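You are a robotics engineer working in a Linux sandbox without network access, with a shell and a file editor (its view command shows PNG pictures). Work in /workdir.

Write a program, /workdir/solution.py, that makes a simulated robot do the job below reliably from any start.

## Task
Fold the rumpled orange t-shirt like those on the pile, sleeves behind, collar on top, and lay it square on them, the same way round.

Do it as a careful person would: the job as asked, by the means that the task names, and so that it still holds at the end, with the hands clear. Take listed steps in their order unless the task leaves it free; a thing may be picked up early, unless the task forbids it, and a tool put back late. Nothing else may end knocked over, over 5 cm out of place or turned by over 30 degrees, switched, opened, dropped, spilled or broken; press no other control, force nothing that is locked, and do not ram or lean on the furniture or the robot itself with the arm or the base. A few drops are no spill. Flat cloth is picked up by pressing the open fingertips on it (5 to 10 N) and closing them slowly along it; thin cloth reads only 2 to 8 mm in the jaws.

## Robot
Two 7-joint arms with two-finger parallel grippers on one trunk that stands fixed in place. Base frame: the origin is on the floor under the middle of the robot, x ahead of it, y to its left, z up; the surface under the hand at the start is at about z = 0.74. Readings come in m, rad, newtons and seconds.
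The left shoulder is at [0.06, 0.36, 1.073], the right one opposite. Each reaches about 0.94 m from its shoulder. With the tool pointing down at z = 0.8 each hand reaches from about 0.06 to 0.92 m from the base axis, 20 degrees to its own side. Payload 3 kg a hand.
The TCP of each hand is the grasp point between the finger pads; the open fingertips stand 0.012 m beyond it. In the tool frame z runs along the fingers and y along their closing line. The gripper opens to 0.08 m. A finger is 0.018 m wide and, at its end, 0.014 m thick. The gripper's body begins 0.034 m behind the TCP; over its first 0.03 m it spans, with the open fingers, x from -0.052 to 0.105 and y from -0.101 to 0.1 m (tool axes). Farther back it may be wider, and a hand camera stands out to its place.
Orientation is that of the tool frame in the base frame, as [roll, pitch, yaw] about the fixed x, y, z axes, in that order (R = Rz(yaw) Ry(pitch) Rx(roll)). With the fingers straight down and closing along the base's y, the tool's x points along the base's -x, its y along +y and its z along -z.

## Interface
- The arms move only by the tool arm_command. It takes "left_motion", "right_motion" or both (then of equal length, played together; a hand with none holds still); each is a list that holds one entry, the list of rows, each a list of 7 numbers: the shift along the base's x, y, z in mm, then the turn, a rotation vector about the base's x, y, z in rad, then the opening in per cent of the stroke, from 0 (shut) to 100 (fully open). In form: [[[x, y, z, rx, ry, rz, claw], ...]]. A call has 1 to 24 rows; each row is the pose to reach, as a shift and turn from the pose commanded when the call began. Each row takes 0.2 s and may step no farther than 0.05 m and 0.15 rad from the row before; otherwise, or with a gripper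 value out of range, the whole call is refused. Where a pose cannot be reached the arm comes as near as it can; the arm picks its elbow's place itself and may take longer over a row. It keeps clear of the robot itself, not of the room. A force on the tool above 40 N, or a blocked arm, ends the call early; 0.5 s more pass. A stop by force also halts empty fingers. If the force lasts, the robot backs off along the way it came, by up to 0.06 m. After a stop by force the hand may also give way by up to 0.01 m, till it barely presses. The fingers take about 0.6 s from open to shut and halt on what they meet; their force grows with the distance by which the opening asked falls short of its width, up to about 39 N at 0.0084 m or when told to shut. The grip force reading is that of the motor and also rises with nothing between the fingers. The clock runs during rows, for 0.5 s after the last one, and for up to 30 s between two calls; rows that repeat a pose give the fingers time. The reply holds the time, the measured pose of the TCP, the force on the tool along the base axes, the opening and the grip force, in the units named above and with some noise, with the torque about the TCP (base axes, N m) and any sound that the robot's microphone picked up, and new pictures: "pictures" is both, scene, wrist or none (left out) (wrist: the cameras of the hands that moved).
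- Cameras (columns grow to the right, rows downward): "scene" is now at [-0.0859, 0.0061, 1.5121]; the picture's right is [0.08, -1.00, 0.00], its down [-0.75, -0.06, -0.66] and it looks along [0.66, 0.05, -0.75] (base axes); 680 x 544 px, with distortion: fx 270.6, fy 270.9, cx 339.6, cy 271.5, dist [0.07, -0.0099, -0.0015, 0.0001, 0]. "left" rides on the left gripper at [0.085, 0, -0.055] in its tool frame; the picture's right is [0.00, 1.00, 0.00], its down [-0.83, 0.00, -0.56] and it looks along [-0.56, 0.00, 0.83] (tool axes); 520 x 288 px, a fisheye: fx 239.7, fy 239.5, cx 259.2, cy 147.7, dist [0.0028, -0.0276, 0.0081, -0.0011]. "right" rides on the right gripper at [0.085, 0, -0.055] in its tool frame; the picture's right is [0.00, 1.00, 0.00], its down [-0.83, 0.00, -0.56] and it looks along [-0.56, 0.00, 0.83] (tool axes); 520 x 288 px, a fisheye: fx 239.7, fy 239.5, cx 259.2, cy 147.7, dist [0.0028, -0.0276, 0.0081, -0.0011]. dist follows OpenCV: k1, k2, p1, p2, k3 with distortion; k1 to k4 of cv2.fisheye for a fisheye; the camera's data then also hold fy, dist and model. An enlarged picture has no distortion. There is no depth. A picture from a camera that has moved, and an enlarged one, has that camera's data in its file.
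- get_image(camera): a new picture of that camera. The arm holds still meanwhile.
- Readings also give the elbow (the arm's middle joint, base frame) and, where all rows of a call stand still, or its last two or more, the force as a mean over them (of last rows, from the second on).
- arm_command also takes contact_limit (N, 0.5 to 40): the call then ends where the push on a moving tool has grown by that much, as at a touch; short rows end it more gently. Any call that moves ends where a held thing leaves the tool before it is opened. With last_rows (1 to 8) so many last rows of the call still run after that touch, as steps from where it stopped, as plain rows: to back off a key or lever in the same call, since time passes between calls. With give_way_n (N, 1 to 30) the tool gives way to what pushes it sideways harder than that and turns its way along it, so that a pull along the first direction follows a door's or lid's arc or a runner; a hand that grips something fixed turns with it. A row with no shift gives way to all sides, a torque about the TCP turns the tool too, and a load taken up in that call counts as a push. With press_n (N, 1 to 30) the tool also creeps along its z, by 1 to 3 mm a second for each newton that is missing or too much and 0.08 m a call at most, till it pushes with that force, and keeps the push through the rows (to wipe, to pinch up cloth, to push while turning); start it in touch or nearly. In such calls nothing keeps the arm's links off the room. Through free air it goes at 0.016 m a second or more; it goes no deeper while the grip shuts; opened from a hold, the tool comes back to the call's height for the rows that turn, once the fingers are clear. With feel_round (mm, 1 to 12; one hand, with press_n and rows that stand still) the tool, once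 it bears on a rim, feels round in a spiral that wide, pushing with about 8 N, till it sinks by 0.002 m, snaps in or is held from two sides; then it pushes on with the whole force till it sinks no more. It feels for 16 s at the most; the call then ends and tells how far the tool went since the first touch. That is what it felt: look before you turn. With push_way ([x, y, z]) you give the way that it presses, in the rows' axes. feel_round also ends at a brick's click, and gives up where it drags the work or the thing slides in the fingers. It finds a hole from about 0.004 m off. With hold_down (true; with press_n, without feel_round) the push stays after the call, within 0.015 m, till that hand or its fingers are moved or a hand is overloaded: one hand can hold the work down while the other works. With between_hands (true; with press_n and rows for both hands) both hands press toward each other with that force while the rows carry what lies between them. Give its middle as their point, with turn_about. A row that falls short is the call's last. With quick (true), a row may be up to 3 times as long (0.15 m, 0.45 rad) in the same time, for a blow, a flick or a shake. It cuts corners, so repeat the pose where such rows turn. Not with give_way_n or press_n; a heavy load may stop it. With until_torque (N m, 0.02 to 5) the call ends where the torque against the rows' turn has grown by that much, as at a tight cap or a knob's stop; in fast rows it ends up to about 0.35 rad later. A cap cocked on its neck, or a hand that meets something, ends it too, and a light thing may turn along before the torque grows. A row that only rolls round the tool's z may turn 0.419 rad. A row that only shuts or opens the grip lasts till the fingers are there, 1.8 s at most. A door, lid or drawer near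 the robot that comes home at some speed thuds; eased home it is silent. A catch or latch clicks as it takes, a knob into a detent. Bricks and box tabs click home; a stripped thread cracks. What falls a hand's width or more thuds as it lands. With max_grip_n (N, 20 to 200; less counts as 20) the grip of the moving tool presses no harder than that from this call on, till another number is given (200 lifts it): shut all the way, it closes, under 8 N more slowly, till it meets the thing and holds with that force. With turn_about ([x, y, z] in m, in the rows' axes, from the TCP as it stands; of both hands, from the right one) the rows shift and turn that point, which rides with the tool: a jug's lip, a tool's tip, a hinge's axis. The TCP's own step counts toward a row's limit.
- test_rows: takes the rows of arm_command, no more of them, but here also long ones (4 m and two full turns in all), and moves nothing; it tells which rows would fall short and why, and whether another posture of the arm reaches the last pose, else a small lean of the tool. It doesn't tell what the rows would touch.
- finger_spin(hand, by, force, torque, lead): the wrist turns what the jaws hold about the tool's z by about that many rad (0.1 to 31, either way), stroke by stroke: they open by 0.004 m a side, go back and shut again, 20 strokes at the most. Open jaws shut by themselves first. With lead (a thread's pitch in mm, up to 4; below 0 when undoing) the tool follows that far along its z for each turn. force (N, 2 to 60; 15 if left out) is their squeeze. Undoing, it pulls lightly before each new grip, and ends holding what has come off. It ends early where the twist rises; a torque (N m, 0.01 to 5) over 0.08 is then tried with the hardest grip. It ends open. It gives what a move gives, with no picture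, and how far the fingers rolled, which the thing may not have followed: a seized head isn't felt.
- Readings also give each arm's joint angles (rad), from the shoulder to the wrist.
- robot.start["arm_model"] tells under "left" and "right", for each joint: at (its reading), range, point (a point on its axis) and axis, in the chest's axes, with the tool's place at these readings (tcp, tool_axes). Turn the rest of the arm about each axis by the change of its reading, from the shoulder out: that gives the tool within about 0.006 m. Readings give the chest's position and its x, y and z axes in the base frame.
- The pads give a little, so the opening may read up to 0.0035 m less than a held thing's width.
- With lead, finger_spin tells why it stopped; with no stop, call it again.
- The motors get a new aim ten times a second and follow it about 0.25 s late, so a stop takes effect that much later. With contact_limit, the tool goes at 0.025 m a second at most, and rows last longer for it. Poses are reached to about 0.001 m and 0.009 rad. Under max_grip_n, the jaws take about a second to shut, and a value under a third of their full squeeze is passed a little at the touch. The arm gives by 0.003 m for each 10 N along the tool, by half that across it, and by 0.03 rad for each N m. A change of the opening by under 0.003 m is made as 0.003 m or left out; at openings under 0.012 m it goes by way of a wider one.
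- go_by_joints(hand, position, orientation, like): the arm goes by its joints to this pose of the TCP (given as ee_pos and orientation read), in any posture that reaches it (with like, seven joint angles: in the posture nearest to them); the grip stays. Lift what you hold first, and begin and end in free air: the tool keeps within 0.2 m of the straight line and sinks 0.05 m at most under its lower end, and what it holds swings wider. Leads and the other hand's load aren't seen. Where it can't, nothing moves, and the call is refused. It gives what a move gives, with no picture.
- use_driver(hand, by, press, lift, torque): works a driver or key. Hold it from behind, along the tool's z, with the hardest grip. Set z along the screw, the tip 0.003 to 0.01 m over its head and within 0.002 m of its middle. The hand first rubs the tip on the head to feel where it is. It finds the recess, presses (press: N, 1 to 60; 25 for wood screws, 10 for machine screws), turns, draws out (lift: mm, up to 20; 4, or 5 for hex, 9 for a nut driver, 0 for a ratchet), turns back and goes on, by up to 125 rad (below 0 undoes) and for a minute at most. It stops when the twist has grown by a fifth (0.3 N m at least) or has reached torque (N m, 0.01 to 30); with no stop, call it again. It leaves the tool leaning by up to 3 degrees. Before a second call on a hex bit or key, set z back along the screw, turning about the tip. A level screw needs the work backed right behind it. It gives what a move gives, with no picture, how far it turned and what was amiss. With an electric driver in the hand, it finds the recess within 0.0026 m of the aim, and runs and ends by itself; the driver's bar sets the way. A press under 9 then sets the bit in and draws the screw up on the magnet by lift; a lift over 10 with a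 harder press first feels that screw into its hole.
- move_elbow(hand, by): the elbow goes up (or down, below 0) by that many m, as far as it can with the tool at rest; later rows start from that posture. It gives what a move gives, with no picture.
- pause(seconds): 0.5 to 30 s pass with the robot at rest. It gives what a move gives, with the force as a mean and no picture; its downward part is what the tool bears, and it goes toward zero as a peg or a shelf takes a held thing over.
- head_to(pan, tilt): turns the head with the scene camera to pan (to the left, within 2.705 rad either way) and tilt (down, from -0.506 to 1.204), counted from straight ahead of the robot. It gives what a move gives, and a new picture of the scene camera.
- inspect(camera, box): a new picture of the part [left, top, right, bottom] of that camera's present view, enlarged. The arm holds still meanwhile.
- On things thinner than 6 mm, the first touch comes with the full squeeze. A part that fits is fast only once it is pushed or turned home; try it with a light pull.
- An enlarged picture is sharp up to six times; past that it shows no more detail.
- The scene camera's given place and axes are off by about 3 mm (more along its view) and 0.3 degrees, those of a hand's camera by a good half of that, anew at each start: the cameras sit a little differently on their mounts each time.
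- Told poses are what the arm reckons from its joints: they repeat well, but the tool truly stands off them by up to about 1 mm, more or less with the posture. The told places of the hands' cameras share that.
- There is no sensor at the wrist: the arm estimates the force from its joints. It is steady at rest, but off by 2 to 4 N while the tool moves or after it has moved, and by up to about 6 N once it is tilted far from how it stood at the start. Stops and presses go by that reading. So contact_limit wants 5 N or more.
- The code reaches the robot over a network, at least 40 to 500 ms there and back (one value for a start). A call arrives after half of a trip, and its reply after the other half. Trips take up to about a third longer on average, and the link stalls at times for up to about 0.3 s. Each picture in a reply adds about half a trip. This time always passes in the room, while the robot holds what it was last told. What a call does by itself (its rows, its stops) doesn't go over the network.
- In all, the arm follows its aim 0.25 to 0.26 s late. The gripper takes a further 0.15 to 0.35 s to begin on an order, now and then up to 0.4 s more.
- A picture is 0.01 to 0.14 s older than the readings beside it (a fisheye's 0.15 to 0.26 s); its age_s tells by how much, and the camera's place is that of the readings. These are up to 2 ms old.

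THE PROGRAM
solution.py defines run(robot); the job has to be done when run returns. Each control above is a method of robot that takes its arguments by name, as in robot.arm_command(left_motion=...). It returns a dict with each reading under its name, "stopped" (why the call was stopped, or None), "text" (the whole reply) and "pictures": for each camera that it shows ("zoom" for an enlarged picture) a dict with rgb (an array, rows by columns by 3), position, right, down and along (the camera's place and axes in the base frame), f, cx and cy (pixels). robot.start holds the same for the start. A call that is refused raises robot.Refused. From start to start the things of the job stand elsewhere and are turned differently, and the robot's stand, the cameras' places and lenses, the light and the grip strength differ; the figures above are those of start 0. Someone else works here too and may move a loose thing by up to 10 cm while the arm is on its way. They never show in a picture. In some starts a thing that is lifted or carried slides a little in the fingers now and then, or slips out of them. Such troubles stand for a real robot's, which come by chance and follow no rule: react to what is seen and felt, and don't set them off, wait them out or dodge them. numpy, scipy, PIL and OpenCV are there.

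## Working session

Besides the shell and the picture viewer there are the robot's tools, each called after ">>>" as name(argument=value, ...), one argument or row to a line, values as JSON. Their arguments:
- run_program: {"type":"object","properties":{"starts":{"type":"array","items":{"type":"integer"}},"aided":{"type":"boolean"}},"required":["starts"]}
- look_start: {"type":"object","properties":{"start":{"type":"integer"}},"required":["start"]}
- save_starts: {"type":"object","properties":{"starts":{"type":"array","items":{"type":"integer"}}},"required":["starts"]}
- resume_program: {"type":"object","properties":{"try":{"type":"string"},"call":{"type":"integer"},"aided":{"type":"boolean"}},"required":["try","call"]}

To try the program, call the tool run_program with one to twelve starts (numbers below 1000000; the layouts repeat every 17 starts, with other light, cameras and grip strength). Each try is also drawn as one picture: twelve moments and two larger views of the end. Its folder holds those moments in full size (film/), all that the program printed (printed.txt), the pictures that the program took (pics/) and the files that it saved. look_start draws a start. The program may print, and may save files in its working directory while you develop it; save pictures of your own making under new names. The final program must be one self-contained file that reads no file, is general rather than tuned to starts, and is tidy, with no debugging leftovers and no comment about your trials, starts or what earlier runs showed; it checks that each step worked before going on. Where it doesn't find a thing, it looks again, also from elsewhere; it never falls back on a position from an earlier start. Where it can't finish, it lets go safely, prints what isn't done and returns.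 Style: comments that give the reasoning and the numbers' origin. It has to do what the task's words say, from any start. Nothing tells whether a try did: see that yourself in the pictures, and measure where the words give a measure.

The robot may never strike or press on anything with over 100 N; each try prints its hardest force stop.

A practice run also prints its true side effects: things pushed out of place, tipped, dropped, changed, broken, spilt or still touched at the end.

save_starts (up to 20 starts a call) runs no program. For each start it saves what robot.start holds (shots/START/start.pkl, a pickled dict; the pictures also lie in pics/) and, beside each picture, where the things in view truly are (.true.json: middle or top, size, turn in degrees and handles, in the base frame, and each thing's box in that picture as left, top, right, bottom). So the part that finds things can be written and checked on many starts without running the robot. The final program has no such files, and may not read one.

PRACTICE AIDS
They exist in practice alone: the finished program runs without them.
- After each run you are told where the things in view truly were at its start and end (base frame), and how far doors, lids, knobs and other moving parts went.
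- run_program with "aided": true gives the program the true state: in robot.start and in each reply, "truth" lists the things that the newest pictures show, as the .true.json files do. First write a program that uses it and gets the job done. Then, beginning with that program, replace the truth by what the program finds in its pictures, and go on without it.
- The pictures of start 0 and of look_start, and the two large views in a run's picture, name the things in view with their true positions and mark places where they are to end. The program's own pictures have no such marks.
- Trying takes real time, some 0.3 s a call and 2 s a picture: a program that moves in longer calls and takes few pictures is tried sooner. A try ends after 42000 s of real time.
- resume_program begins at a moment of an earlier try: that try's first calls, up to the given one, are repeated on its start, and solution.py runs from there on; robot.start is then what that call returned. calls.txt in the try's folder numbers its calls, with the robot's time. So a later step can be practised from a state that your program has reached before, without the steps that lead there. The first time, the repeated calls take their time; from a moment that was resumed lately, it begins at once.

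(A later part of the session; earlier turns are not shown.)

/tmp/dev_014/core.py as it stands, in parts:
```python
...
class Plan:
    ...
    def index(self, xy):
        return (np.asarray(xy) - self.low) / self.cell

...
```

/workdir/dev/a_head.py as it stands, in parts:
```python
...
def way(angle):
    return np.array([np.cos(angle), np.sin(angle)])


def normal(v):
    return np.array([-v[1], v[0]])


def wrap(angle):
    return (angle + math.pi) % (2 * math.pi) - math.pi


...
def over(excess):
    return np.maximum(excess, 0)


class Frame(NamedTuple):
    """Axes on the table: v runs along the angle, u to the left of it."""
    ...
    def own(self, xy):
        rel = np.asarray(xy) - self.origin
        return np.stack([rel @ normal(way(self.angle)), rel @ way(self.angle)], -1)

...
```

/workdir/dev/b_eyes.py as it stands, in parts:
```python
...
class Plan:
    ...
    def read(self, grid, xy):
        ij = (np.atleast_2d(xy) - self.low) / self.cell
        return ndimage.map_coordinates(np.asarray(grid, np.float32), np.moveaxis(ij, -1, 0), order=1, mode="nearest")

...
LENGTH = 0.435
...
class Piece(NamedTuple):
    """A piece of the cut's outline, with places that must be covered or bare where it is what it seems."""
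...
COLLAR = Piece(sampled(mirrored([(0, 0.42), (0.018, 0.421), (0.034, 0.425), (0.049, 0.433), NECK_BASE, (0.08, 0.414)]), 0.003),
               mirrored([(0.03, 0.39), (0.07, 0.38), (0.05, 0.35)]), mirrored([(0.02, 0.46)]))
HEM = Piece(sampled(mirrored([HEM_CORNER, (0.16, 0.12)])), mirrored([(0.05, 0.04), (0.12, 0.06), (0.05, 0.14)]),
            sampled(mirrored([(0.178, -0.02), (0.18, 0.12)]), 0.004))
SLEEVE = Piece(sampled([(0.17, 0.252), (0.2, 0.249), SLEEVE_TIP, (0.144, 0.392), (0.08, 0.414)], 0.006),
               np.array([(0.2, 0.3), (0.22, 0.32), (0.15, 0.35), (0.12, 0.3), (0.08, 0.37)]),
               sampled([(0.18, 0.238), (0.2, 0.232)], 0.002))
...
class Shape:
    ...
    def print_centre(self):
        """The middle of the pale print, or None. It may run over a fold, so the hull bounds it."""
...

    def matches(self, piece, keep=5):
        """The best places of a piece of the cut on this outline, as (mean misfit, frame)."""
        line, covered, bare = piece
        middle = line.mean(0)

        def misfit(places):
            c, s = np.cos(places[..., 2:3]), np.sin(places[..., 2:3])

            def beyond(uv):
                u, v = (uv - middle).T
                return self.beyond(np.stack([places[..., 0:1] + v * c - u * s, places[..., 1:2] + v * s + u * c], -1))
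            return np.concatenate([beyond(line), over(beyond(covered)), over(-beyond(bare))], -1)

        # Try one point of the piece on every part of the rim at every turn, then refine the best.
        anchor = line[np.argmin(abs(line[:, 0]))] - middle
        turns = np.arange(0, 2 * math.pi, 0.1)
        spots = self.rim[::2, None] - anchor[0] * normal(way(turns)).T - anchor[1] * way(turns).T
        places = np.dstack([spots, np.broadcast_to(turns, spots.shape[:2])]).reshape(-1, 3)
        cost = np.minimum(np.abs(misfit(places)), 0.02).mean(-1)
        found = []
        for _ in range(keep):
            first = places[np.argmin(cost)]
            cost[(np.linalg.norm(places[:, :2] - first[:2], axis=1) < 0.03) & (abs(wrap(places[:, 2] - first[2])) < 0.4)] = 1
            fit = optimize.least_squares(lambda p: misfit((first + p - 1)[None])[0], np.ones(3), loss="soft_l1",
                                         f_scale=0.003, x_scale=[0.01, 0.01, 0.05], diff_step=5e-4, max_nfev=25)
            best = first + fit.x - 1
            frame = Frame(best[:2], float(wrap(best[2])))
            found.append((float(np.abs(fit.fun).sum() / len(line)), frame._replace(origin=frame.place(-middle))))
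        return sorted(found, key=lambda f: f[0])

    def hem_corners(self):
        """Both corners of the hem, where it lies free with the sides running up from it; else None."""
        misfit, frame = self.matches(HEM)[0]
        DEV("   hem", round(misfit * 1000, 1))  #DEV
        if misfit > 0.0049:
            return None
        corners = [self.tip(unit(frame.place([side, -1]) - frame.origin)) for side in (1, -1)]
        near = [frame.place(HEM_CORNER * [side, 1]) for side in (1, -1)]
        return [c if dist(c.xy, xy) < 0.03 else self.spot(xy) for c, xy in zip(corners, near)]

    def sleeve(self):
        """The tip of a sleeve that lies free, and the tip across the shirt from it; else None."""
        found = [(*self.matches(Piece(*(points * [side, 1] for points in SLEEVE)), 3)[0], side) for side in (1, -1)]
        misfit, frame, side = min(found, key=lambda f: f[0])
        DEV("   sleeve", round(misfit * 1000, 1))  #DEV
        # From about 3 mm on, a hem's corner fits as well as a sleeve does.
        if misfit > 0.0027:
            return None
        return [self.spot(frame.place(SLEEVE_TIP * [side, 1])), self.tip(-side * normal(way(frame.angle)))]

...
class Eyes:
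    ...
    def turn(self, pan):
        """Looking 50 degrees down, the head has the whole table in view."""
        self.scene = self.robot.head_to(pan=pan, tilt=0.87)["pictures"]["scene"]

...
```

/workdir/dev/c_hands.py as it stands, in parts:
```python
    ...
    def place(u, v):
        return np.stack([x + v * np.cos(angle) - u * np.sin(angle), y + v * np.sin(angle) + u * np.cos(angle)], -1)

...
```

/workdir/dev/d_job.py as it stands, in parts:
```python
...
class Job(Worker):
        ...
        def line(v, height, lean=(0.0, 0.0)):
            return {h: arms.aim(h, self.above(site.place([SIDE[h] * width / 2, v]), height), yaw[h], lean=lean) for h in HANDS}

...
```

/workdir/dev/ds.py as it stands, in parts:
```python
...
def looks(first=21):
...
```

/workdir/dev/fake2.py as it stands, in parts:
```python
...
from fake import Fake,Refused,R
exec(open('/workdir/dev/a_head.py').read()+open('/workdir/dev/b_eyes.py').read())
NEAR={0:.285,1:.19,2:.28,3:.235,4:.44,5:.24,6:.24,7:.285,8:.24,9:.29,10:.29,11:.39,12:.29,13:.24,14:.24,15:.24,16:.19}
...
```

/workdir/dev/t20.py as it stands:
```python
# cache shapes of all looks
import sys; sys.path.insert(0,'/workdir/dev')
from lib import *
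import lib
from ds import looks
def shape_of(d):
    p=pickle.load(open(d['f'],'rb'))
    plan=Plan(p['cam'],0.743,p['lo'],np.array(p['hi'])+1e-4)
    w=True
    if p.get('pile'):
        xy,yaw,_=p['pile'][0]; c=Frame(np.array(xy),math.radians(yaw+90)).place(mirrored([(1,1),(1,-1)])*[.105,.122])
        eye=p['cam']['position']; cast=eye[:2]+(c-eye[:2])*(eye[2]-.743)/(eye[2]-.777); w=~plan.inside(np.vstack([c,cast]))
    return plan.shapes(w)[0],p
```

```bash
cd /workdir/dev; mkdir -p old/v38; cp a_head.py b_eyes.py c_hands.py d_job.py log.py old/v38/; python3 - <<'E'
s=open('b_eyes.py').read()
a=s.index('    def matches(self'); b=s.index('    def hem_corners')
s=s[:a]+'''    def misfit(self, piece, places):
        """How far a piece's points are off this outline, with its middle at places (x, y, angle)."""
        c, s = np.cos(places[..., 2:3]), np.sin(places[..., 2:3])

        def beyond(uv):
            u, v = (uv - piece.line.mean(0)).T
            return self.beyond(np.stack([places[..., 0:1] + v * c - u * s, places[..., 1:2] + v * s + u * c], -1))
        return np.concatenate([beyond(piece.line), over(beyond(piece.covered)), over(-beyond(piece.bare))], -1)

    def refine(self, piece, place):
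        """The piece's best fit near a place, as its mean misfit and the shirt's frame."""
        # The unknowns start from 1, since the solver's steps are a share of their size.
        fit = optimize.least_squares(lambda p: self.misfit(piece, (place + p - 1)[None])[0], np.ones(3), loss="soft_l1",
                                     f_scale=0.003, x_scale=[0.01, 0.01, 0.05], diff_step=5e-4, max_nfev=25)
        best = place + fit.x - 1
        middle = Frame(best[:2], float(wrap(best[2])))
        return float(np.abs(fit.fun).sum() / len(piece.line)), middle._replace(origin=middle.place(-piece.line.mean(0)))

    def match(self, piece, keep=5):
        """The piece's best fit anywhere: one of its points is tried all along the rim at every turn."""
        anchor = piece.line[np.argmin(abs(piece.line[:, 0]))] - piece.line.mean(0)
        turns = np.arange(0, 2 * math.pi, 0.1)
        spots = self.rim[::2, None] - anchor[0] * normal(way(turns)).T - anchor[1] * way(turns).T
        places = np.dstack([spots, np.broadcast_to(turns, spots.shape[:2])]).reshape(-1, 3)
        cost = np.minimum(np.abs(self.misfit(piece, places)), 0.02).mean(-1)
        fits = []
        for _ in range(keep):
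            first = places[np.argmin(cost)]
            cost[(np.linalg.norm(places[:, :2] - first[:2], axis=1) < 0.03) & (abs(wrap(places[:, 2] - first[2])) < 0.4)] = 1
            fits.append(self.refine(piece, first))
        return min(fits, key=lambda fit: fit[0])

'''+s[b:]
s=s.replace('self.matches(HEM)[0]','self.match(HEM)').replace("self.matches(Piece(*(points * [side, 1] for points in SLEEVE)), 3)[0]","self.match(Piece(*(points * [side, 1] for points in SLEEVE)), 3)")
open('b_eyes.py','w').write(s)
E
cat > t29.py <<'E'
from t20 import *
from multiprocessing import Pool
lib.VERBOSE=False
def one(d):
    s,p=shape_of(d)
    m,hem=s.match(HEM)
    if m>.0049: return None
    n,c=s.refine(COLLAR,np.r_[hem.place(COLLAR.line.mean(0)),hem.angle])
    u,v=hem.own(c.place([0,LENGTH]))
    return d,m,n,u,v,wrap(c.angle-hem.angle),s.print_centre() is not None
L=[d for d in looks(30) if d['prev']!='start']
with Pool(4) as P: R=[r for r in P.map(one,L) if r]
pickle.dump(R,open('/tmp/w/F.pkl','wb'))
for d,m,n,u,v,a,pr in sorted(R,key=lambda r:(r[0]['kind']=='FLAT',r[2])):
    if d['kind']=='FLAT' and n<.0022 and abs(u)<.015 and abs(a)<.07: continue
    if d['kind']!='FLAT' and (v<.40 or n>.008): continue
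    print(d['f'][14:-9],d['prev'],d['kind'],f'hem {m*1e3:.1f} notch {n*1e3:.1f} u {u:.3f} v {v:.3f} a {a:.2f}','print' if pr else '')
print(len(R),sum(r[0]['kind']=='FLAT' for r in R))
E
nproc; time OMP_NUM_THREADS=1 python3 t29.py
```

```text
2
038_start99/k25 sleeves sleeves hem 4.2 notch 0.6 u -0.034 v 0.427 a 0.02 
037_start77/k29 hem rope hem 2.3 notch 0.7 u 0.015 v 0.445 a -0.01 print
038_start92/k17 hem rope hem 1.6 notch 0.7 u -0.001 v 0.444 a 0.00 print
030_start37/k11 hem rope hem 1.9 notch 0.8 u 0.008 v 0.435 a -0.02 print
035_start53/k35 hem hem hem 2.0 notch 0.9 u -0.001 v 0.426 a 0.02 
035_start74/k30 hem rope hem 0.9 notch 0.9 u 0.015 v 0.445 a -0.02 print
038_start99/k09 hem rope hem 3.4 notch 0.9 u -0.002 v 0.440 a -0.00 
036_start66/k12 hem rope hem 1.8 notch 1.0 u -0.001 v 0.438 a -0.01 print
038_start99/k07 hem hem hem 4.4 notch 1.0 u 0.007 v 0.438 a 0.01 
038_start99/k08 hem hem hem 4.0 notch 1.0 u 0.008 v 0.438 a 0.03 
038_start93/k29 hem rope hem 1.1 notch 1.1 u -0.004 v 0.440 a 0.00 print
038_start91/k34 hem rope hem 2.8 notch 1.1 u 0.030 v 0.438 a 0.01 print
037_start80/k26 hem rope hem 1.2 notch 1.1 u 0.000 v 0.440 a -0.00 print
036_start66/k18 hem rope hem 2.4 notch 1.2 u 0.025 v 0.436 a 0.02 print
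038_start94/k38 hem rope hem 1.9 notch 1.3 u -0.019 v 0.439 a -0.00 print
037_start86/k27 hem rope hem 2.4 notch 1.3 u 0.007 v 0.443 a -0.02 print
035_start53/k34 hem hem hem 3.1 notch 1.6 u -0.002 v 0.418 a 0.03 
038_start97/k39 ends hem hem 1.0 notch 2.2 u 0.019 v 0.405 a 0.12 
036_start62/k07 hem hem hem 2.4 notch 2.6 u 0.018 v 0.434 a 0.03 
037_start73/k10 hem rope hem 2.9 notch 3.0 u 0.006 v 0.441 a 0.00 print
035_start55/k06 hem hem hem 1.4 notch 3.0 u 0.002 v 0.445 a 0.03 
037_start85/k07 sleeves rope hem 4.6 notch 3.1 u -0.038 v 0.410 a -0.13 
036_start62/k09 hem rope hem 2.1 notch 3.2 u 0.010 v 0.434 a -0.01 
037_start73/k09 hem hem hem 3.5 notch 3.3 u -0.001 v 0.438 a -0.01 print
036_start62/k08 hem hem hem 2.1 notch 3.3 u 0.012 v 0.434 a -0.02 
037_start77/k32 sleeves rope hem 2.2 notch 3.3 u 0.022 v 0.416 a 0.01 print
036_start62/k16 hem rope hem 1.3 notch 3.5 u -0.012 v 0.445 a 0.00 print
035_start61/k27 ends sleeves hem 4.3 notch 3.7 u 0.043 v 0.433 a 0.06 
036_start62/k14 hem hem hem 3.9 notch 3.9 u -0.008 v 0.442 a -0.00 print
038_start95/k34 hem hem hem 1.5 notch 4.1 u -0.006 v 0.444 a 0.04 print
038_start95/k33 hem hem hem 1.7 notch 4.4 u -0.008 v 0.444 a 0.04 print
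036_start62/k15 hem hem hem 3.0 notch 4.5 u -0.010 v 0.443 a 0.00 print
034_start36/k06 sleeves sleeves hem 4.8 notch 5.2 u 0.046 v 0.434 a 0.11 
038_start88/k22 hem FLAT hem 1.7 notch 0.6 u 0.019 v 0.440 a -0.02 
038_start93/k33 hem FLAT hem 1.9 notch 0.7 u 0.024 v 0.437 a -0.03 
037_start79/k07 hem FLAT hem 2.6 notch 1.4 u 0.017 v 0.440 a 0.00 
038_start98/k21 hem FLAT hem 1.8 notch 1.8 u 0.017 v 0.433 a -0.04 
035_start55/k35 hem FLAT hem 1.6 notch 2.4 u -0.004 v 0.442 a -0.02 
038_start89/k31 hem FLAT hem 0.7 notch 2.5 u 0.002 v 0.442 a -0.06 
035_start55/k07 hem FLAT hem 1.5 notch 2.7 u 0.001 v 0.446 a 0.03 
214 78
real	1m0.611s
user	1m52.100s
sys	0m6.711s
```

```bash
cd /workdir/dev; cat t12.py; python3 t12.py 036 037 038 2>&1 | cut -c1-200 | tail -80; grep -h "^folded" ../runs/03[78]*/full.txt | awk '{print}' | grep -o "\[0.1[0-9]* *0.2[0-9]* *\] top 0.78[0-9]*" | sort | uniq -c | sort -rn | head -30
```

```text
import sys,glob,re
for run in sys.argv[1:]:
  for d in sorted(glob.glob(f'/workdir/runs/{run}_start*')):
    L=open(d+'/full.txt').read().split('\n'); th=''; n=0; s=''; want=False
    for i,l in enumerate(L):
        if 'thickness' in l: th=re.sub(r"[{}':a-z]",'',l.split('}')[0]).strip()
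        if l.startswith('lift'):
            n+=1; s=f"{d.split('/')[-1]}.{n} {l} th {th}"; want=True
            for m in L[i:i+12]:
                if m.startswith('['): s+=' | gaps '+' '.join(re.findall(r'gap=([\d.]+)',m)); break
        if l.startswith('lower end'): s+=' | '+l[10:]
        if l.startswith('laid') and want: print(s,'| sh',l.split('shading')[1] if 'shading' in l else ''); want=False
036_start59.1 lift 0.097 -0.069 0.225 -0.037 [0.0075, 0.0036] th 3.9,  3.4 | gaps 0.0036 0.0032 | -0.008 width 0.166 z 0.058 | -0.007 width 0.167 z 0.067 | sh  0.039 0.029
036_start60.1 lift 0.09 -0.063 0.211 -0.004 [0.0065, 0.0061] th 4.0,  3.8 | gaps 0.0063 0.0055 | -0.012 width 0.15 z 0.064 | -0.012 width 0.156 z 0.071 | sh  0.04 0.028
036_start63.1 lift 0.097 -0.064 0.227 -0.03 [0.0045, 0.0063] th 3.1,  4.5 | gaps 0.0043 0.0032 | -0.002 width 0.177 z 0.049 | -0.0 width 0.177 z 0.052 | sh  0.03 0.026
036_start68.1 lift 0.094 -0.061 0.22 -0.005 [0.0073, 0.004] th 3.9,  3.5 | gaps 0.0026 0.0036 | 0.003 width 0.149 z 0.061 | 0.001 width 0.146 z 0.06 | sh  0.033 0.027
036_start69.1 lift 0.095 -0.056 0.221 0.0 [0.0071, 0.0053] th 4.0,  3.8 | gaps 0.0026 0.0049 | -0.02 width 0.143 z 0.061 | -0.016 width 0.139 z 0.068 | sh  0.04 0.027
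036_start70.1 lift 0.096 -0.064 0.224 -0.042 [0.005, 0.0047] th 3.6,  4.0 | gaps 0.0049 0.0046 | -0.008 width 0.143 z 0.078 | -0.003 width 0.145 z 0.078 | sh  0.034 0.027
036_start71.1 lift 0.09 -0.064 0.212 -0.039 [0.0061, 0.0045] th 3.5,  3.3 | gaps 0.005 0.0043 | -0.007 width 0.18 z 0.065 | -0.003 width 0.18 z 0.067 | sh  0.058 0.027
036_start72.1 lift 0.087 -0.06 0.206 0.023 [0.0025, 0.004] th 4.1,  3.6 | gaps 0.0025 0.0038 | -0.007 width 0.144 z 0.05 | -0.004 width 0.141 z 0.054 | sh  0.036 0.027
036_start75.1 lift 0.09 -0.063 0.211 0.023 [0.0059, 0.0047] th 3.6,  4.1 | gaps 0.0031 0.0043 | 0.011 width 0.154 z 0.053 | 0.004 width 0.155 z 0.063 | sh  0.031 0.028
037_start73.1 lift 0.074 -0.066 0.189 -0.005 [0.0043, 0.0065] th 3.7,  3.5 | gaps 0.004 0.0047 | 0.002 width 0.139 z 0.064 | 0.001 width 0.139 z 0.067 | sh  0.038 0.029
037_start76.1 lift 0.079 -0.065 0.202 -0.002 [0.0036, 0.0039] th 3.9,  3.8 | gaps 0.0025 0.0039 | -0.003 width 0.143 z 0.04 | -0.002 width 0.142 z 0.046 | sh  0.031 0.028
037_start77.1 lift 0.076 -0.064 0.196 0.017 [0.0043, 0.004] th 3.4,  3.9 | gaps 0.0043 0.004 | 0.006 width 0.128 z 0.045 | 0.003 width 0.126 z 0.054 | sh  0.039 0.029
037_start79.1 lift 0.078 -0.066 0.2 0.041 [0.0041, 0.0043] th 3.4,  3.8 | gaps 0.0022 0.0043 | -0.003 width 0.146 z 0.044 | -0.0 width 0.143 z 0.048 | sh  0.034 0.027
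037_start80.1 lift 0.079 -0.059 0.202 -0.011 [0.0027, 0.0042] th 4.1,  3.8 | gaps 0.0027 0.004 | -0.005 width 0.124 z 0.043 | -0.002 width 0.123 z 0.049 | sh  0.031 0.028
037_start81.1 lift 0.082 -0.07 0.208 -0.024 [0.0022, 0.0062] th 3.9,  4.4 | gaps 0.0022 0.0036 | -0.0 width 0.156 z 0.06 | 0.0 width 0.157 z 0.062 | sh  0.036 0.029
037_start83.1 lift 0.078 -0.073 0.2 -0.001 [0.0028, 0.0032] th 3.8,  3.9 | gaps 0.0024 0.003 | -0.009 width 0.153 z 0.045 | -0.007 width 0.145 z 0.053 | sh  0.064 0.028
037_start84.1 lift 0.076 -0.07 0.197 -0.013 [0.0037, 0.0048] th 3.8,  3.2 | gaps 0.0031 0.0044 | -0.003 width 0.123 z 0.051 | -0.001 width 0.119 z 0.052 | sh  0.042 0.031
037_start85.1 lift 0.077 -0.063 0.198 0.008 [0.0026, 0.0036] th 4.7,  2.9 | gaps 0.0024 0.0036 | -0.009 width 0.123 z 0.041 | -0.007 width 0.122 z 0.042 | sh  0.044 0.026
037_start86.1 lift 0.075 -0.072 0.195 0.004 [0.0029, 0.0031] th 3.8,  4.0 | gaps 0.0024 0.0029 | -0.009 width 0.135 z 0.054 | -0.007 width 0.133 z 0.06 | sh  0.032 0.027
037_start87.1 lift 0.074 -0.068 0.186 0.007 [0.0036, 0.0044] th 3.9,  4.4 | gaps 0.0029 0.0044 | -0.005 width 0.15 z 0.049 | -0.004 width 0.149 z 0.056 | sh  0.045 0.027
038_start88.2 lift 0.077 -0.063 0.198 0.01 [0.0036, 0.0039] th 4.1 | gaps 0.0029 0.0031 | 0.015 width 0.136 z 0.043 | 0.005 width 0.133 z 0.046 | sh  0.029 0.027
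038_start89.1 lift 0.08 -0.065 0.204 -0.0 [0.0043, 0.0045] th 3.5,  3.8 | gaps 0.004 0.0043 | -0.006 width 0.138 z 0.045 | -0.004 width 0.135 z 0.051 | sh  0.035 0.028
038_start89.2 lift 0.077 -0.065 0.197 0.004 [0.0063, 0.0063] th 3.7,  3.9 | gaps 0.0047 0.0045 | -0.01 width 0.156 z 0.043 | -0.004 width 0.158 z 0.051 | sh  0.058 0.027
038_start90.1 lift 0.074 -0.07 0.192 -0.017 [0.003, 0.0046] th 4.2,  4.3 | gaps 0.0029 0.0046 | -0.017 width 0.138 z 0.053 | -0.01 width 0.134 z 0.057 | sh  0.032 0.03
038_start91.1 lift 0.082 -0.061 0.208 0.009 [0.0035, 0.0065] th 3.5,  4.5 | gaps 0.0035 0.0062 | 0.003 width 0.13 z 0.053 | 0.001 width 0.131 z 0.054 | sh  0.036 0.029
038_start91.2 lift 0.076 -0.069 0.195 0.014 [0.0041, 0.0057] th 3.6,  3.9 | gaps 0.0024 0.0051 | -0.01 width 0.125 z 0.045 | -0.005 width 0.123 z 0.048 | sh  0.041 0.028
038_start92.1 lift 0.075 -0.068 0.194 -0.026 [0.0032, 0.004] th 3.8,  3.7 | gaps 0.0023 0.0038 | 0.0 width 0.148 z 0.028 | -0.001 width 0.147 z 0.036 | sh  0.03 0.028
038_start93.1 lift 0.074 -0.068 0.191 0.024 [0.0047, 0.0043] th 4.0 | gaps 0.0031 0.004 | -0.006 width 0.17 z 0.042 | -0.002 width 0.168 z 0.044 | sh  0.041 0.027
038_start94.1 lift 0.074 -0.069 0.192 -0.045 [0.0039, 0.0036] th 3.6,  3.7 | gaps 0.0026 0.0034 | -0.023 width 0.156 z 0.019 | -0.014 width 0.146 z 0.021 | sh  0.033 0.027
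038_start96.1 lift 0.076 -0.072 0.195 -0.014 [0.0038, 0.0046] th 3.8,  3.7 | gaps 0.0036 0.004 | -0.003 width 0.138 z 0.041 | 0.0 width 0.139 z 0.045 | sh  0.042 0.029
038_start97.1 lift 0.076 -0.069 0.196 -0.016 [0.003, 0.007] th 4.3,  3.6 | gaps 0.0026 0.0044 | -0.016 width 0.133 z 0.041 | -0.01 width 0.13 z 0.047 | sh  0.046 0.03
038_start97.2 lift 0.074 -0.073 0.185 -0.012 [0.0044, 0.003] th 3.9,  4.4 | gaps 0.0037 0.0026 | -0.016 width 0.187 z 0.042 | -0.01 width 0.176 z 0.046 | sh  0.049 0.029
038_start98.1 lift 0.097 -0.045 0.237 0.068 [0.0042, 0.0036] th 4.2,  3.5 | gaps 0.0042 0.0034 | -0.008 width 0.151 z 0.085 | -0.002 width 0.147 z 0.089 | sh  0.049 0.029
      1 [0.182 0.214] top 0.78
```

```bash
cd /workdir; for d in runs/03[78]*; do grep "^folded" $d/full.txt | head -1 | cut -c1-110; done; grep -h "^strip" runs/03[78]*/full.txt; cat dev/fake2.py | head -80
```

```text
folded [ 0.583 -0.507] -22.8 [0.182 0.214] top 0.777 print [ 0.001 -0.055] fill 0.972 shading 0.029 [([0.585, 
folded [ 0.567 -0.412] -4.7 [0.183 0.215] top 0.774 print [ 0.001 -0.055] fill 0.968 shading 0.029 [([0.568, -
folded [ 0.458 -0.434] -9.1 [0.183 0.214] top 0.774 print [ 0.001 -0.055] fill 0.97 shading 0.029 [([0.461, -0
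folded [ 0.636 -0.432] 6.1 [0.185 0.217] top 0.776 print [-0.    -0.056] fill 0.971 shading 0.028 [([0.639, -0
folded [ 0.52  -0.298] -3.8 [0.182 0.214] top 0.774 print [-0.    -0.055] fill 0.971 shading 0.028 [([0.525, -
folded [ 0.493 -0.283] 12.2 [0.183 0.214] top 0.778 print [ 0.001 -0.056] fill 0.973 shading 0.029 [([0.496, -
folded [ 0.455 -0.353] -25.0 [0.183 0.215] top 0.774 print [-0.001 -0.055] fill 0.971 shading 0.026 [([0.458, 
folded [ 0.496 -0.405] -18.5 [0.182 0.214] top 0.78 print [ 0.001 -0.056] fill 0.972 shading 0.027 [([0.497, -
folded [ 0.409 -0.424] -31.4 [0.182 0.214] top 0.777 print [ 0.    -0.055] fill 0.971 shading 0.03 [([0.411, -
folded [ 0.524 -0.433] 31.8 [0.18  0.212] top 0.776 print [ 0.001 -0.055] fill 0.968 shading 0.026 [([0.529, -
folded [ 0.409 -0.378] 32.9 [0.179 0.211] top 0.778 print [ 0.001 -0.055] fill 0.973 shading 0.026 [([0.411, -
folded [ 0.579 -0.477] -30.4 [0.181 0.214] top 0.775 print [-0.    -0.054] fill 0.969 shading 0.026 [([0.582, 
folded [ 0.449 -0.389] -13.9 [0.181 0.214] top 0.775 print [ 0.    -0.056] fill 0.972 shading 0.027 [([0.452, 
folded [ 0.7   -0.412] 16.1 [0.183 0.218] top 0.775 print [ 0.001 -0.053] fill 0.967 shading 0.027 [([0.706, -
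folded [ 0.581 -0.509] -22.6 [0.181 0.213] top 0.779 print [ 0.001 -0.055] fill 0.972 shading 0.029 [([0.585, 
folded [ 0.461 -0.193] -8.6 [0.183 0.214] top 0.776 print [ 0.001 -0.056] fill 0.974 shading 0.029 [([0.465, -
folded [ 0.616 -0.276] -33.2 [0.182 0.215] top 0.77 print [ 0.    -0.056] fill 0.97 shading 0.027 [([0.615, -0
folded [ 0.566 -0.41 ] -4.8 [0.183 0.215] top 0.774 print [ 0.    -0.056] fill 0.97 shading 0.027 [([0.568, -0
folded [ 0.457 -0.437] -9.6 [0.183 0.215] top 0.772 print [ 0.001 -0.056] fill 0.967 shading 0.027 [([0.461, -
folded [ 0.586 -0.36 ] -23.4 [0.183 0.215] top 0.775 print [ 0.    -0.056] fill 0.973 shading 0.028 [([0.588, 
folded [ 0.634 -0.434] 6.0 [0.183 0.215] top 0.775 print [ 0.    -0.056] fill 0.972 shading 0.03 [([0.639, -0.
folded [ 0.522 -0.297] -3.5 [0.183 0.216] top 0.778 print [-0.    -0.056] fill 0.972 shading 0.029 [([0.525, -
folded [ 0.493 -0.287] 12.2 [0.182 0.214] top 0.778 print [ 0.001 -0.056] fill 0.97 shading 0.029 [([0.496, -0
folded [ 0.454 -0.357] -25.0 [0.183 0.214] top 0.77 print [ 0.    -0.056] fill 0.971 shading 0.028 [([0.458, -
strip [[77, 77, 78, 81, 83, 84, 89, 90], [87, 87, 90, 91, 91, 93, 96, 98]]
strip [[90, 90, 91, 90, 89, 89, 93, 97], [89, 94, 99, 102, 105, 104, 105, 102]]
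strip [[90, 90, 91, 90, 90, 91, 96, 98], [82, 84, 83, 81, 80, 86, 92, 97]]
strip [[79, 80, 82, 82, 82, 82, 84, 85], [83, 87, 91, 93, 93, 89, 104, 115]]
strip [[79, 80, 84, 85, 85, 87, 93, 96], [90, 91, 94, 97, 98, 97, 100, 105]]
strip [[99, 100, 101, 104, 105, 108, 112, 111], [88, 88, 86, 84, 81, 82, 81, 92]]
strip [[77, 80, 81, 83, 84, 86, 86, 94], [93, 92, 91, 90, 86, 90, 93, 96]]
strip [[89, 88, 91, 92, 92, 94, 99, 102], [80, 84, 88, 91, 93, 94, 96, 98]]
strip [[79, 84, 86, 87, 87, 87, 90, 94], [98, 96, 96, 95, 91, 92, 92, 101]]
strip [[74, 77, 82, 84, 83, 83, 89, 94], [97, 94, 90, 89, 88, 91, 97, 103]]
strip [[85, 89, 90, 89, 88, 90, 93, 96], [86, 87, 89, 86, 84, 85, 91, 97]]
strip [[82, 85, 85, 86, 84, 86, 89, 91], [92, 90, 89, 84, 85, 89, 92, 95]]
strip [[91, 92, 90, 92, 93, 91, 93, 94], [87, 86, 88, 87, 82, 86, 91, 96]]
strip [[75, 79, 85, 90, 91, 92, 95, 97], [84, 85, 84, 82, 85, 86, 92, 100]]
strip [[93, 97, 101, 101, 103, 107, 110, 110], [79, 75, 81, 83, 83, 85, 87, 93]]
strip [[89, 93, 95, 97, 97, 96, 99, 100], [94, 92, 89, 87, 90, 89, 93, 97]]
strip [[74, 78, 82, 84, 85, 83, 89, 93], [96, 96, 96, 97, 97, 94, 96, 99]]
strip [[90, 93, 94, 94, 92, 95, 100, 101], [85, 86, 91, 93, 96, 96, 97, 107]]
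strip [[85, 91, 96, 98, 96, 94, 94, 96], [89, 89, 91, 90, 92, 89, 90, 99]]
strip [[90, 89, 91, 92, 92, 92, 98, 101], [83, 84, 85, 87, 87, 87, 90, 94]]
strip [[88, 89, 88, 88, 89, 92, 99, 97], [89, 90, 92, 93, 93, 92, 92, 94]]
strip [[89, 88, 88, 89, 86, 88, 88, 88], [89, 91, 91, 90, 93, 91, 95, 101]]
strip [[86, 84, 84, 86, 84, 84, 86, 86], [85, 85, 90, 91, 89, 92, 98, 102]]
strip [[80, 84, 87, 87, 88, 90, 97, 101], [98, 98, 99, 98, 96, 95, 93, 91]]
strip [[82, 86, 87, 89, 89, 90, 96, 100], [93, 96, 98, 99, 98, 94, 99, 96]]
strip [[85, 85, 88, 90, 89, 89, 94, 97], [90, 90, 93, 95, 91, 91, 94, 96]]
strip [[94, 93, 95, 95, 92, 93, 99, 101], [90, 93, 93, 91, 89, 88, 86, 94]]
strip [[90, 90, 89, 89, 88, 88, 91, 93], [87, 89, 92, 94, 94, 93, 93, 90]]
strip [[76, 80, 81, 81, 81, 80, 85, 89], [84, 85, 87, 91, 90, 91, 93, 93]]
strip [[70, 76, 81, 84, 84, 85, 87, 93], [106, 107, 108, 106, 98, 89, 137, 130]]
strip [[78, 83, 87, 87, 87, 88, 92, 94], [93, 97, 100, 104, 105, 104, 108, 103]]
"""Kinematic stand-in with a drawn shirt that goes through the stages."""
import sys,pickle,json,runpy,os
sys.path.insert(0,'/workdir/dev')
from fake import Fake,Refused,R
exec(open('/workdir/dev/a_head.py').read()+open('/workdir/dev/b_eyes.py').read())
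NEAR={0:.285,1:.19,2:.28,3:.235,4:.44,5:.24,6:.24,7:.285,8:.24,9:.29,10:.29,11:.39,12:.29,13:.24,14:.24,15:.24,16:.19}
FULL=mirrored([(0,0),HEM_CORNER,(0.161,0.25),(0.2,0.249),SLEEVE_TIP,(0.144,0.392),(0.125,0.399),(0.08,0.414),NECK_BASE,(0.049,0.433),(0.034,0.425),(0.018,0.421),(0,0.42)])
RECT=lambda w,l:mirrored([(w/2,l/2),(w/2,-l/2)])
DISC=lambda r:way(np.arange(0,6.28,0.3)).T*r
class F2(Fake):
    def __init__(s,k):
        super().__init__(k); s.table=find_table(s.start['pictures']['scene']); T=s.start['truth']
        p=[t for t in T if 'yaw' in t][0]; s.pile=Frame(np.array(p['centre'][:2]),math.radians(p['yaw']+90))
        c=np.array([t for t in T if 'neck' in t][0]['centre'][:2]); s.cloth=[(c+DISC(0.1),0.743,None)]; s.stage='heap'; s.shut={h:False for h in HANDS}; s.minfar=9
    def draw(s,cam):
        im=np.full(cam['rgb'].shape,60,np.uint8); t=s.table
        def poly(p,z,col):
            p=sampled(np.vstack([p,p[:1]]),0.004); cv2.fillPoly(im,[np.round(project(cam,np.c_[p,np.full(len(p),z)])*16).astype(np.int32)],col,cv2.LINE_AA,4)
        if cam.get('model')=='fisheye': im[:]=(170,160,140)
        else: poly(np.array([[t.near,t.right],[t.far,t.right],[t.far,t.left],[t.near,t.left]]),0.74,(170,160,140))
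        O=(160,72,35)
        for z in(0.742,0.76,0.782): poly(s.pile.place(RECT(0.189,0.229)),z,O)
        poly(s.pile.place(DISC(0.044)+[0,-0.059]),0.782,(220,210,200))
        for p,z,pr in s.cloth:
            poly(p,z,O)
            if pr is not None: poly(pr+DISC(0.044),z,(220,210,200))
        return {**cam,'rgb':im}
    def cam(s,name):
        c=dict(s.start['pictures'][name])
        if name!='scene':
            r=R.from_euler('xyz',s.r[name+'_orientation'])
            c.update(position=s.r[name+'_ee_pos']+r.apply([0.085,0,-0.055]),right=r.apply([0,1,0]),down=r.apply(unit([-0.83,0,-0.56])),along=r.apply(unit([-0.56,0,0.83])))
        return c
    def get_image(s,camera): return {'pictures':{camera:s.draw(s.cam(camera))},'stopped':None}
    def head_to(s,pan,tilt): return {**s.r,'pictures':{'scene':s.draw(s.cam('scene'))}}
    def inspect(s,camera,box):
        assert box[2]>box[0] and box[3]>box[1]
        c=s.cam(camera); k=min(680/(box[2]-box[0]+8),545/(box[3]-box[1]+8)); c.pop('dist'); c.pop('model')
        c.update(f=c['f']*k,fy=c['f']*k,cx=(c['cx']-box[0]+4)*k,cy=(c['cy']-box[1]+4)*k)
        return {'pictures':{'zoom':s.draw(c)},'stopped':None}
    def move_elbow(s,**k): return s.r
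    def go_by_joints(s,**k): return s.r
    def arm_command(s,**kw):
        before={h:np.array(s.r[h+'_ee_pos'][:2]) for h in HANDS}
        p0=np.array(s.r['right_ee_pos']); r0=R.from_euler('xyz',s.r['right_orientation'])
        r=super().arm_command(**kw); rel=[]
        for h in HANDS:
            if h+'_motion' in kw:
                now=kw[h+'_motion'][0][-1][6]<1
                if s.shut[h] and not now: rel.append(h)
                s.shut[h]=now
        L,Rr=before['left'],before['right']; mid=(L+Rr)/2; a=heading(L-Rr)-math.pi/2
        if s.stage=='side2' and all(s.shut.values()) and r['left_ee_pos'][2]>1.1:
            L2,R2=np.array(r['left_ee_pos'][:2]),np.array(r['right_ee_pos'][:2])
            s.cloth=[(Frame((L2+R2)/2,heading(L2-R2)-math.pi/2).place(RECT(0.18,0.24)+[-0.01,0.18]),0.748,None)]; s.stage='packet'
        if 'right_motion' in kw:
            rows=np.array(kw['right_motion'][0]); P3=p0+rows[:,:3]/1000; low=np.where((P3[:,2]<0.765)&(rows[:,6]>99))[0]
            if len(low)>6:
                ro=R.from_rotvec(rows[low[-1],3:6])*r0; ang=heading(ro.apply([0,1,0])[:2])-math.pi
                side=np.sign(ro.apply([0,0,1])[:2]@normal(way(ang))); old=s.pile
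                s.pile=Frame(P3[low[-1],:2]+side*normal(way(ang))*0.131,wrap(ang)); print('  slid',s.pile)
                if s.stage=='placed': s.cloth=[(s.pile.place(old.own(p)),z,s.pile.place(old.own(pr))) for p,z,pr in s.cloth]
        if not rel:
            s.came=np.array(r['left_ee_pos'][:2])-L; return r
        nxt={'heap':'rope','rope':'diag','diag':'nohem','nohem':'flat','flat':'hem1','hem1':'side1','side1':'hem2','hem2':'side2','side2':'packet','packet':'placed','placed':'placed'}[s.stage]; s.stage=nxt; print('  stage',nxt,r['t'])
        P=FULL.copy(); z=0.743; pr=None
        if nxt=='rope': P=Frame(before[rel[0]],heading(s.came)).place(DISC(1)*[0.07,0.25]-[0,0.23])
        if nxt=='diag': P[:,1]=np.maximum(P[:,1],0.2); P=Frame(mid,a+0.5).place(P-[0.06,0.2])
        if nxt=='nohem': P[:,1]=np.minimum(P[:,1],0.37); P=Frame(mid,a+math.pi).place(P-[0,0.367])
        if nxt=='flat': s.fr=Frame(mid+way(a)*0.024,a+math.pi)
        if nxt in('flat','hem1'): P=s.fr.place(P)
        if nxt in('side1','hem2'): P[:,0]=np.maximum(P[:,0],-0.092); P=s.fr.place(P)
        if nxt=='side2': P[:,0]=np.clip(P[:,0],-0.092,0.092); P=s.fr.place(P)
        if nxt=='packet': f=Frame(mid-way(a)*0.07,a); P=f.place(RECT(0.18,0.22)); z=0.76; pr=f.place([0,-0.055])
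        if nxt=='placed': f=s.pile; P=f.place(np.array([(.095,.11),(.095,.02),(.115,0),(.095,-.02),(.095,-.11),(-.095,-.11),(-.11,-.03),(-.11,.03),(-.095,.11)])); z=0.8; pr=f.place([0,-0.055])
        s.cloth=[(P,z,pr)]; return r
if __name__=='__main__':
    os.makedirs('/tmp/fk',exist_ok=True); os.chdir('/tmp/fk')
    for k in [int(a) for a in sys.argv[1:] if a.isdigit()]:
        print('=====',k); runpy.run_path('/workdir/solution.py')['run'](F2(k)); os.system(f'cp full.txt full{k}.txt')
```

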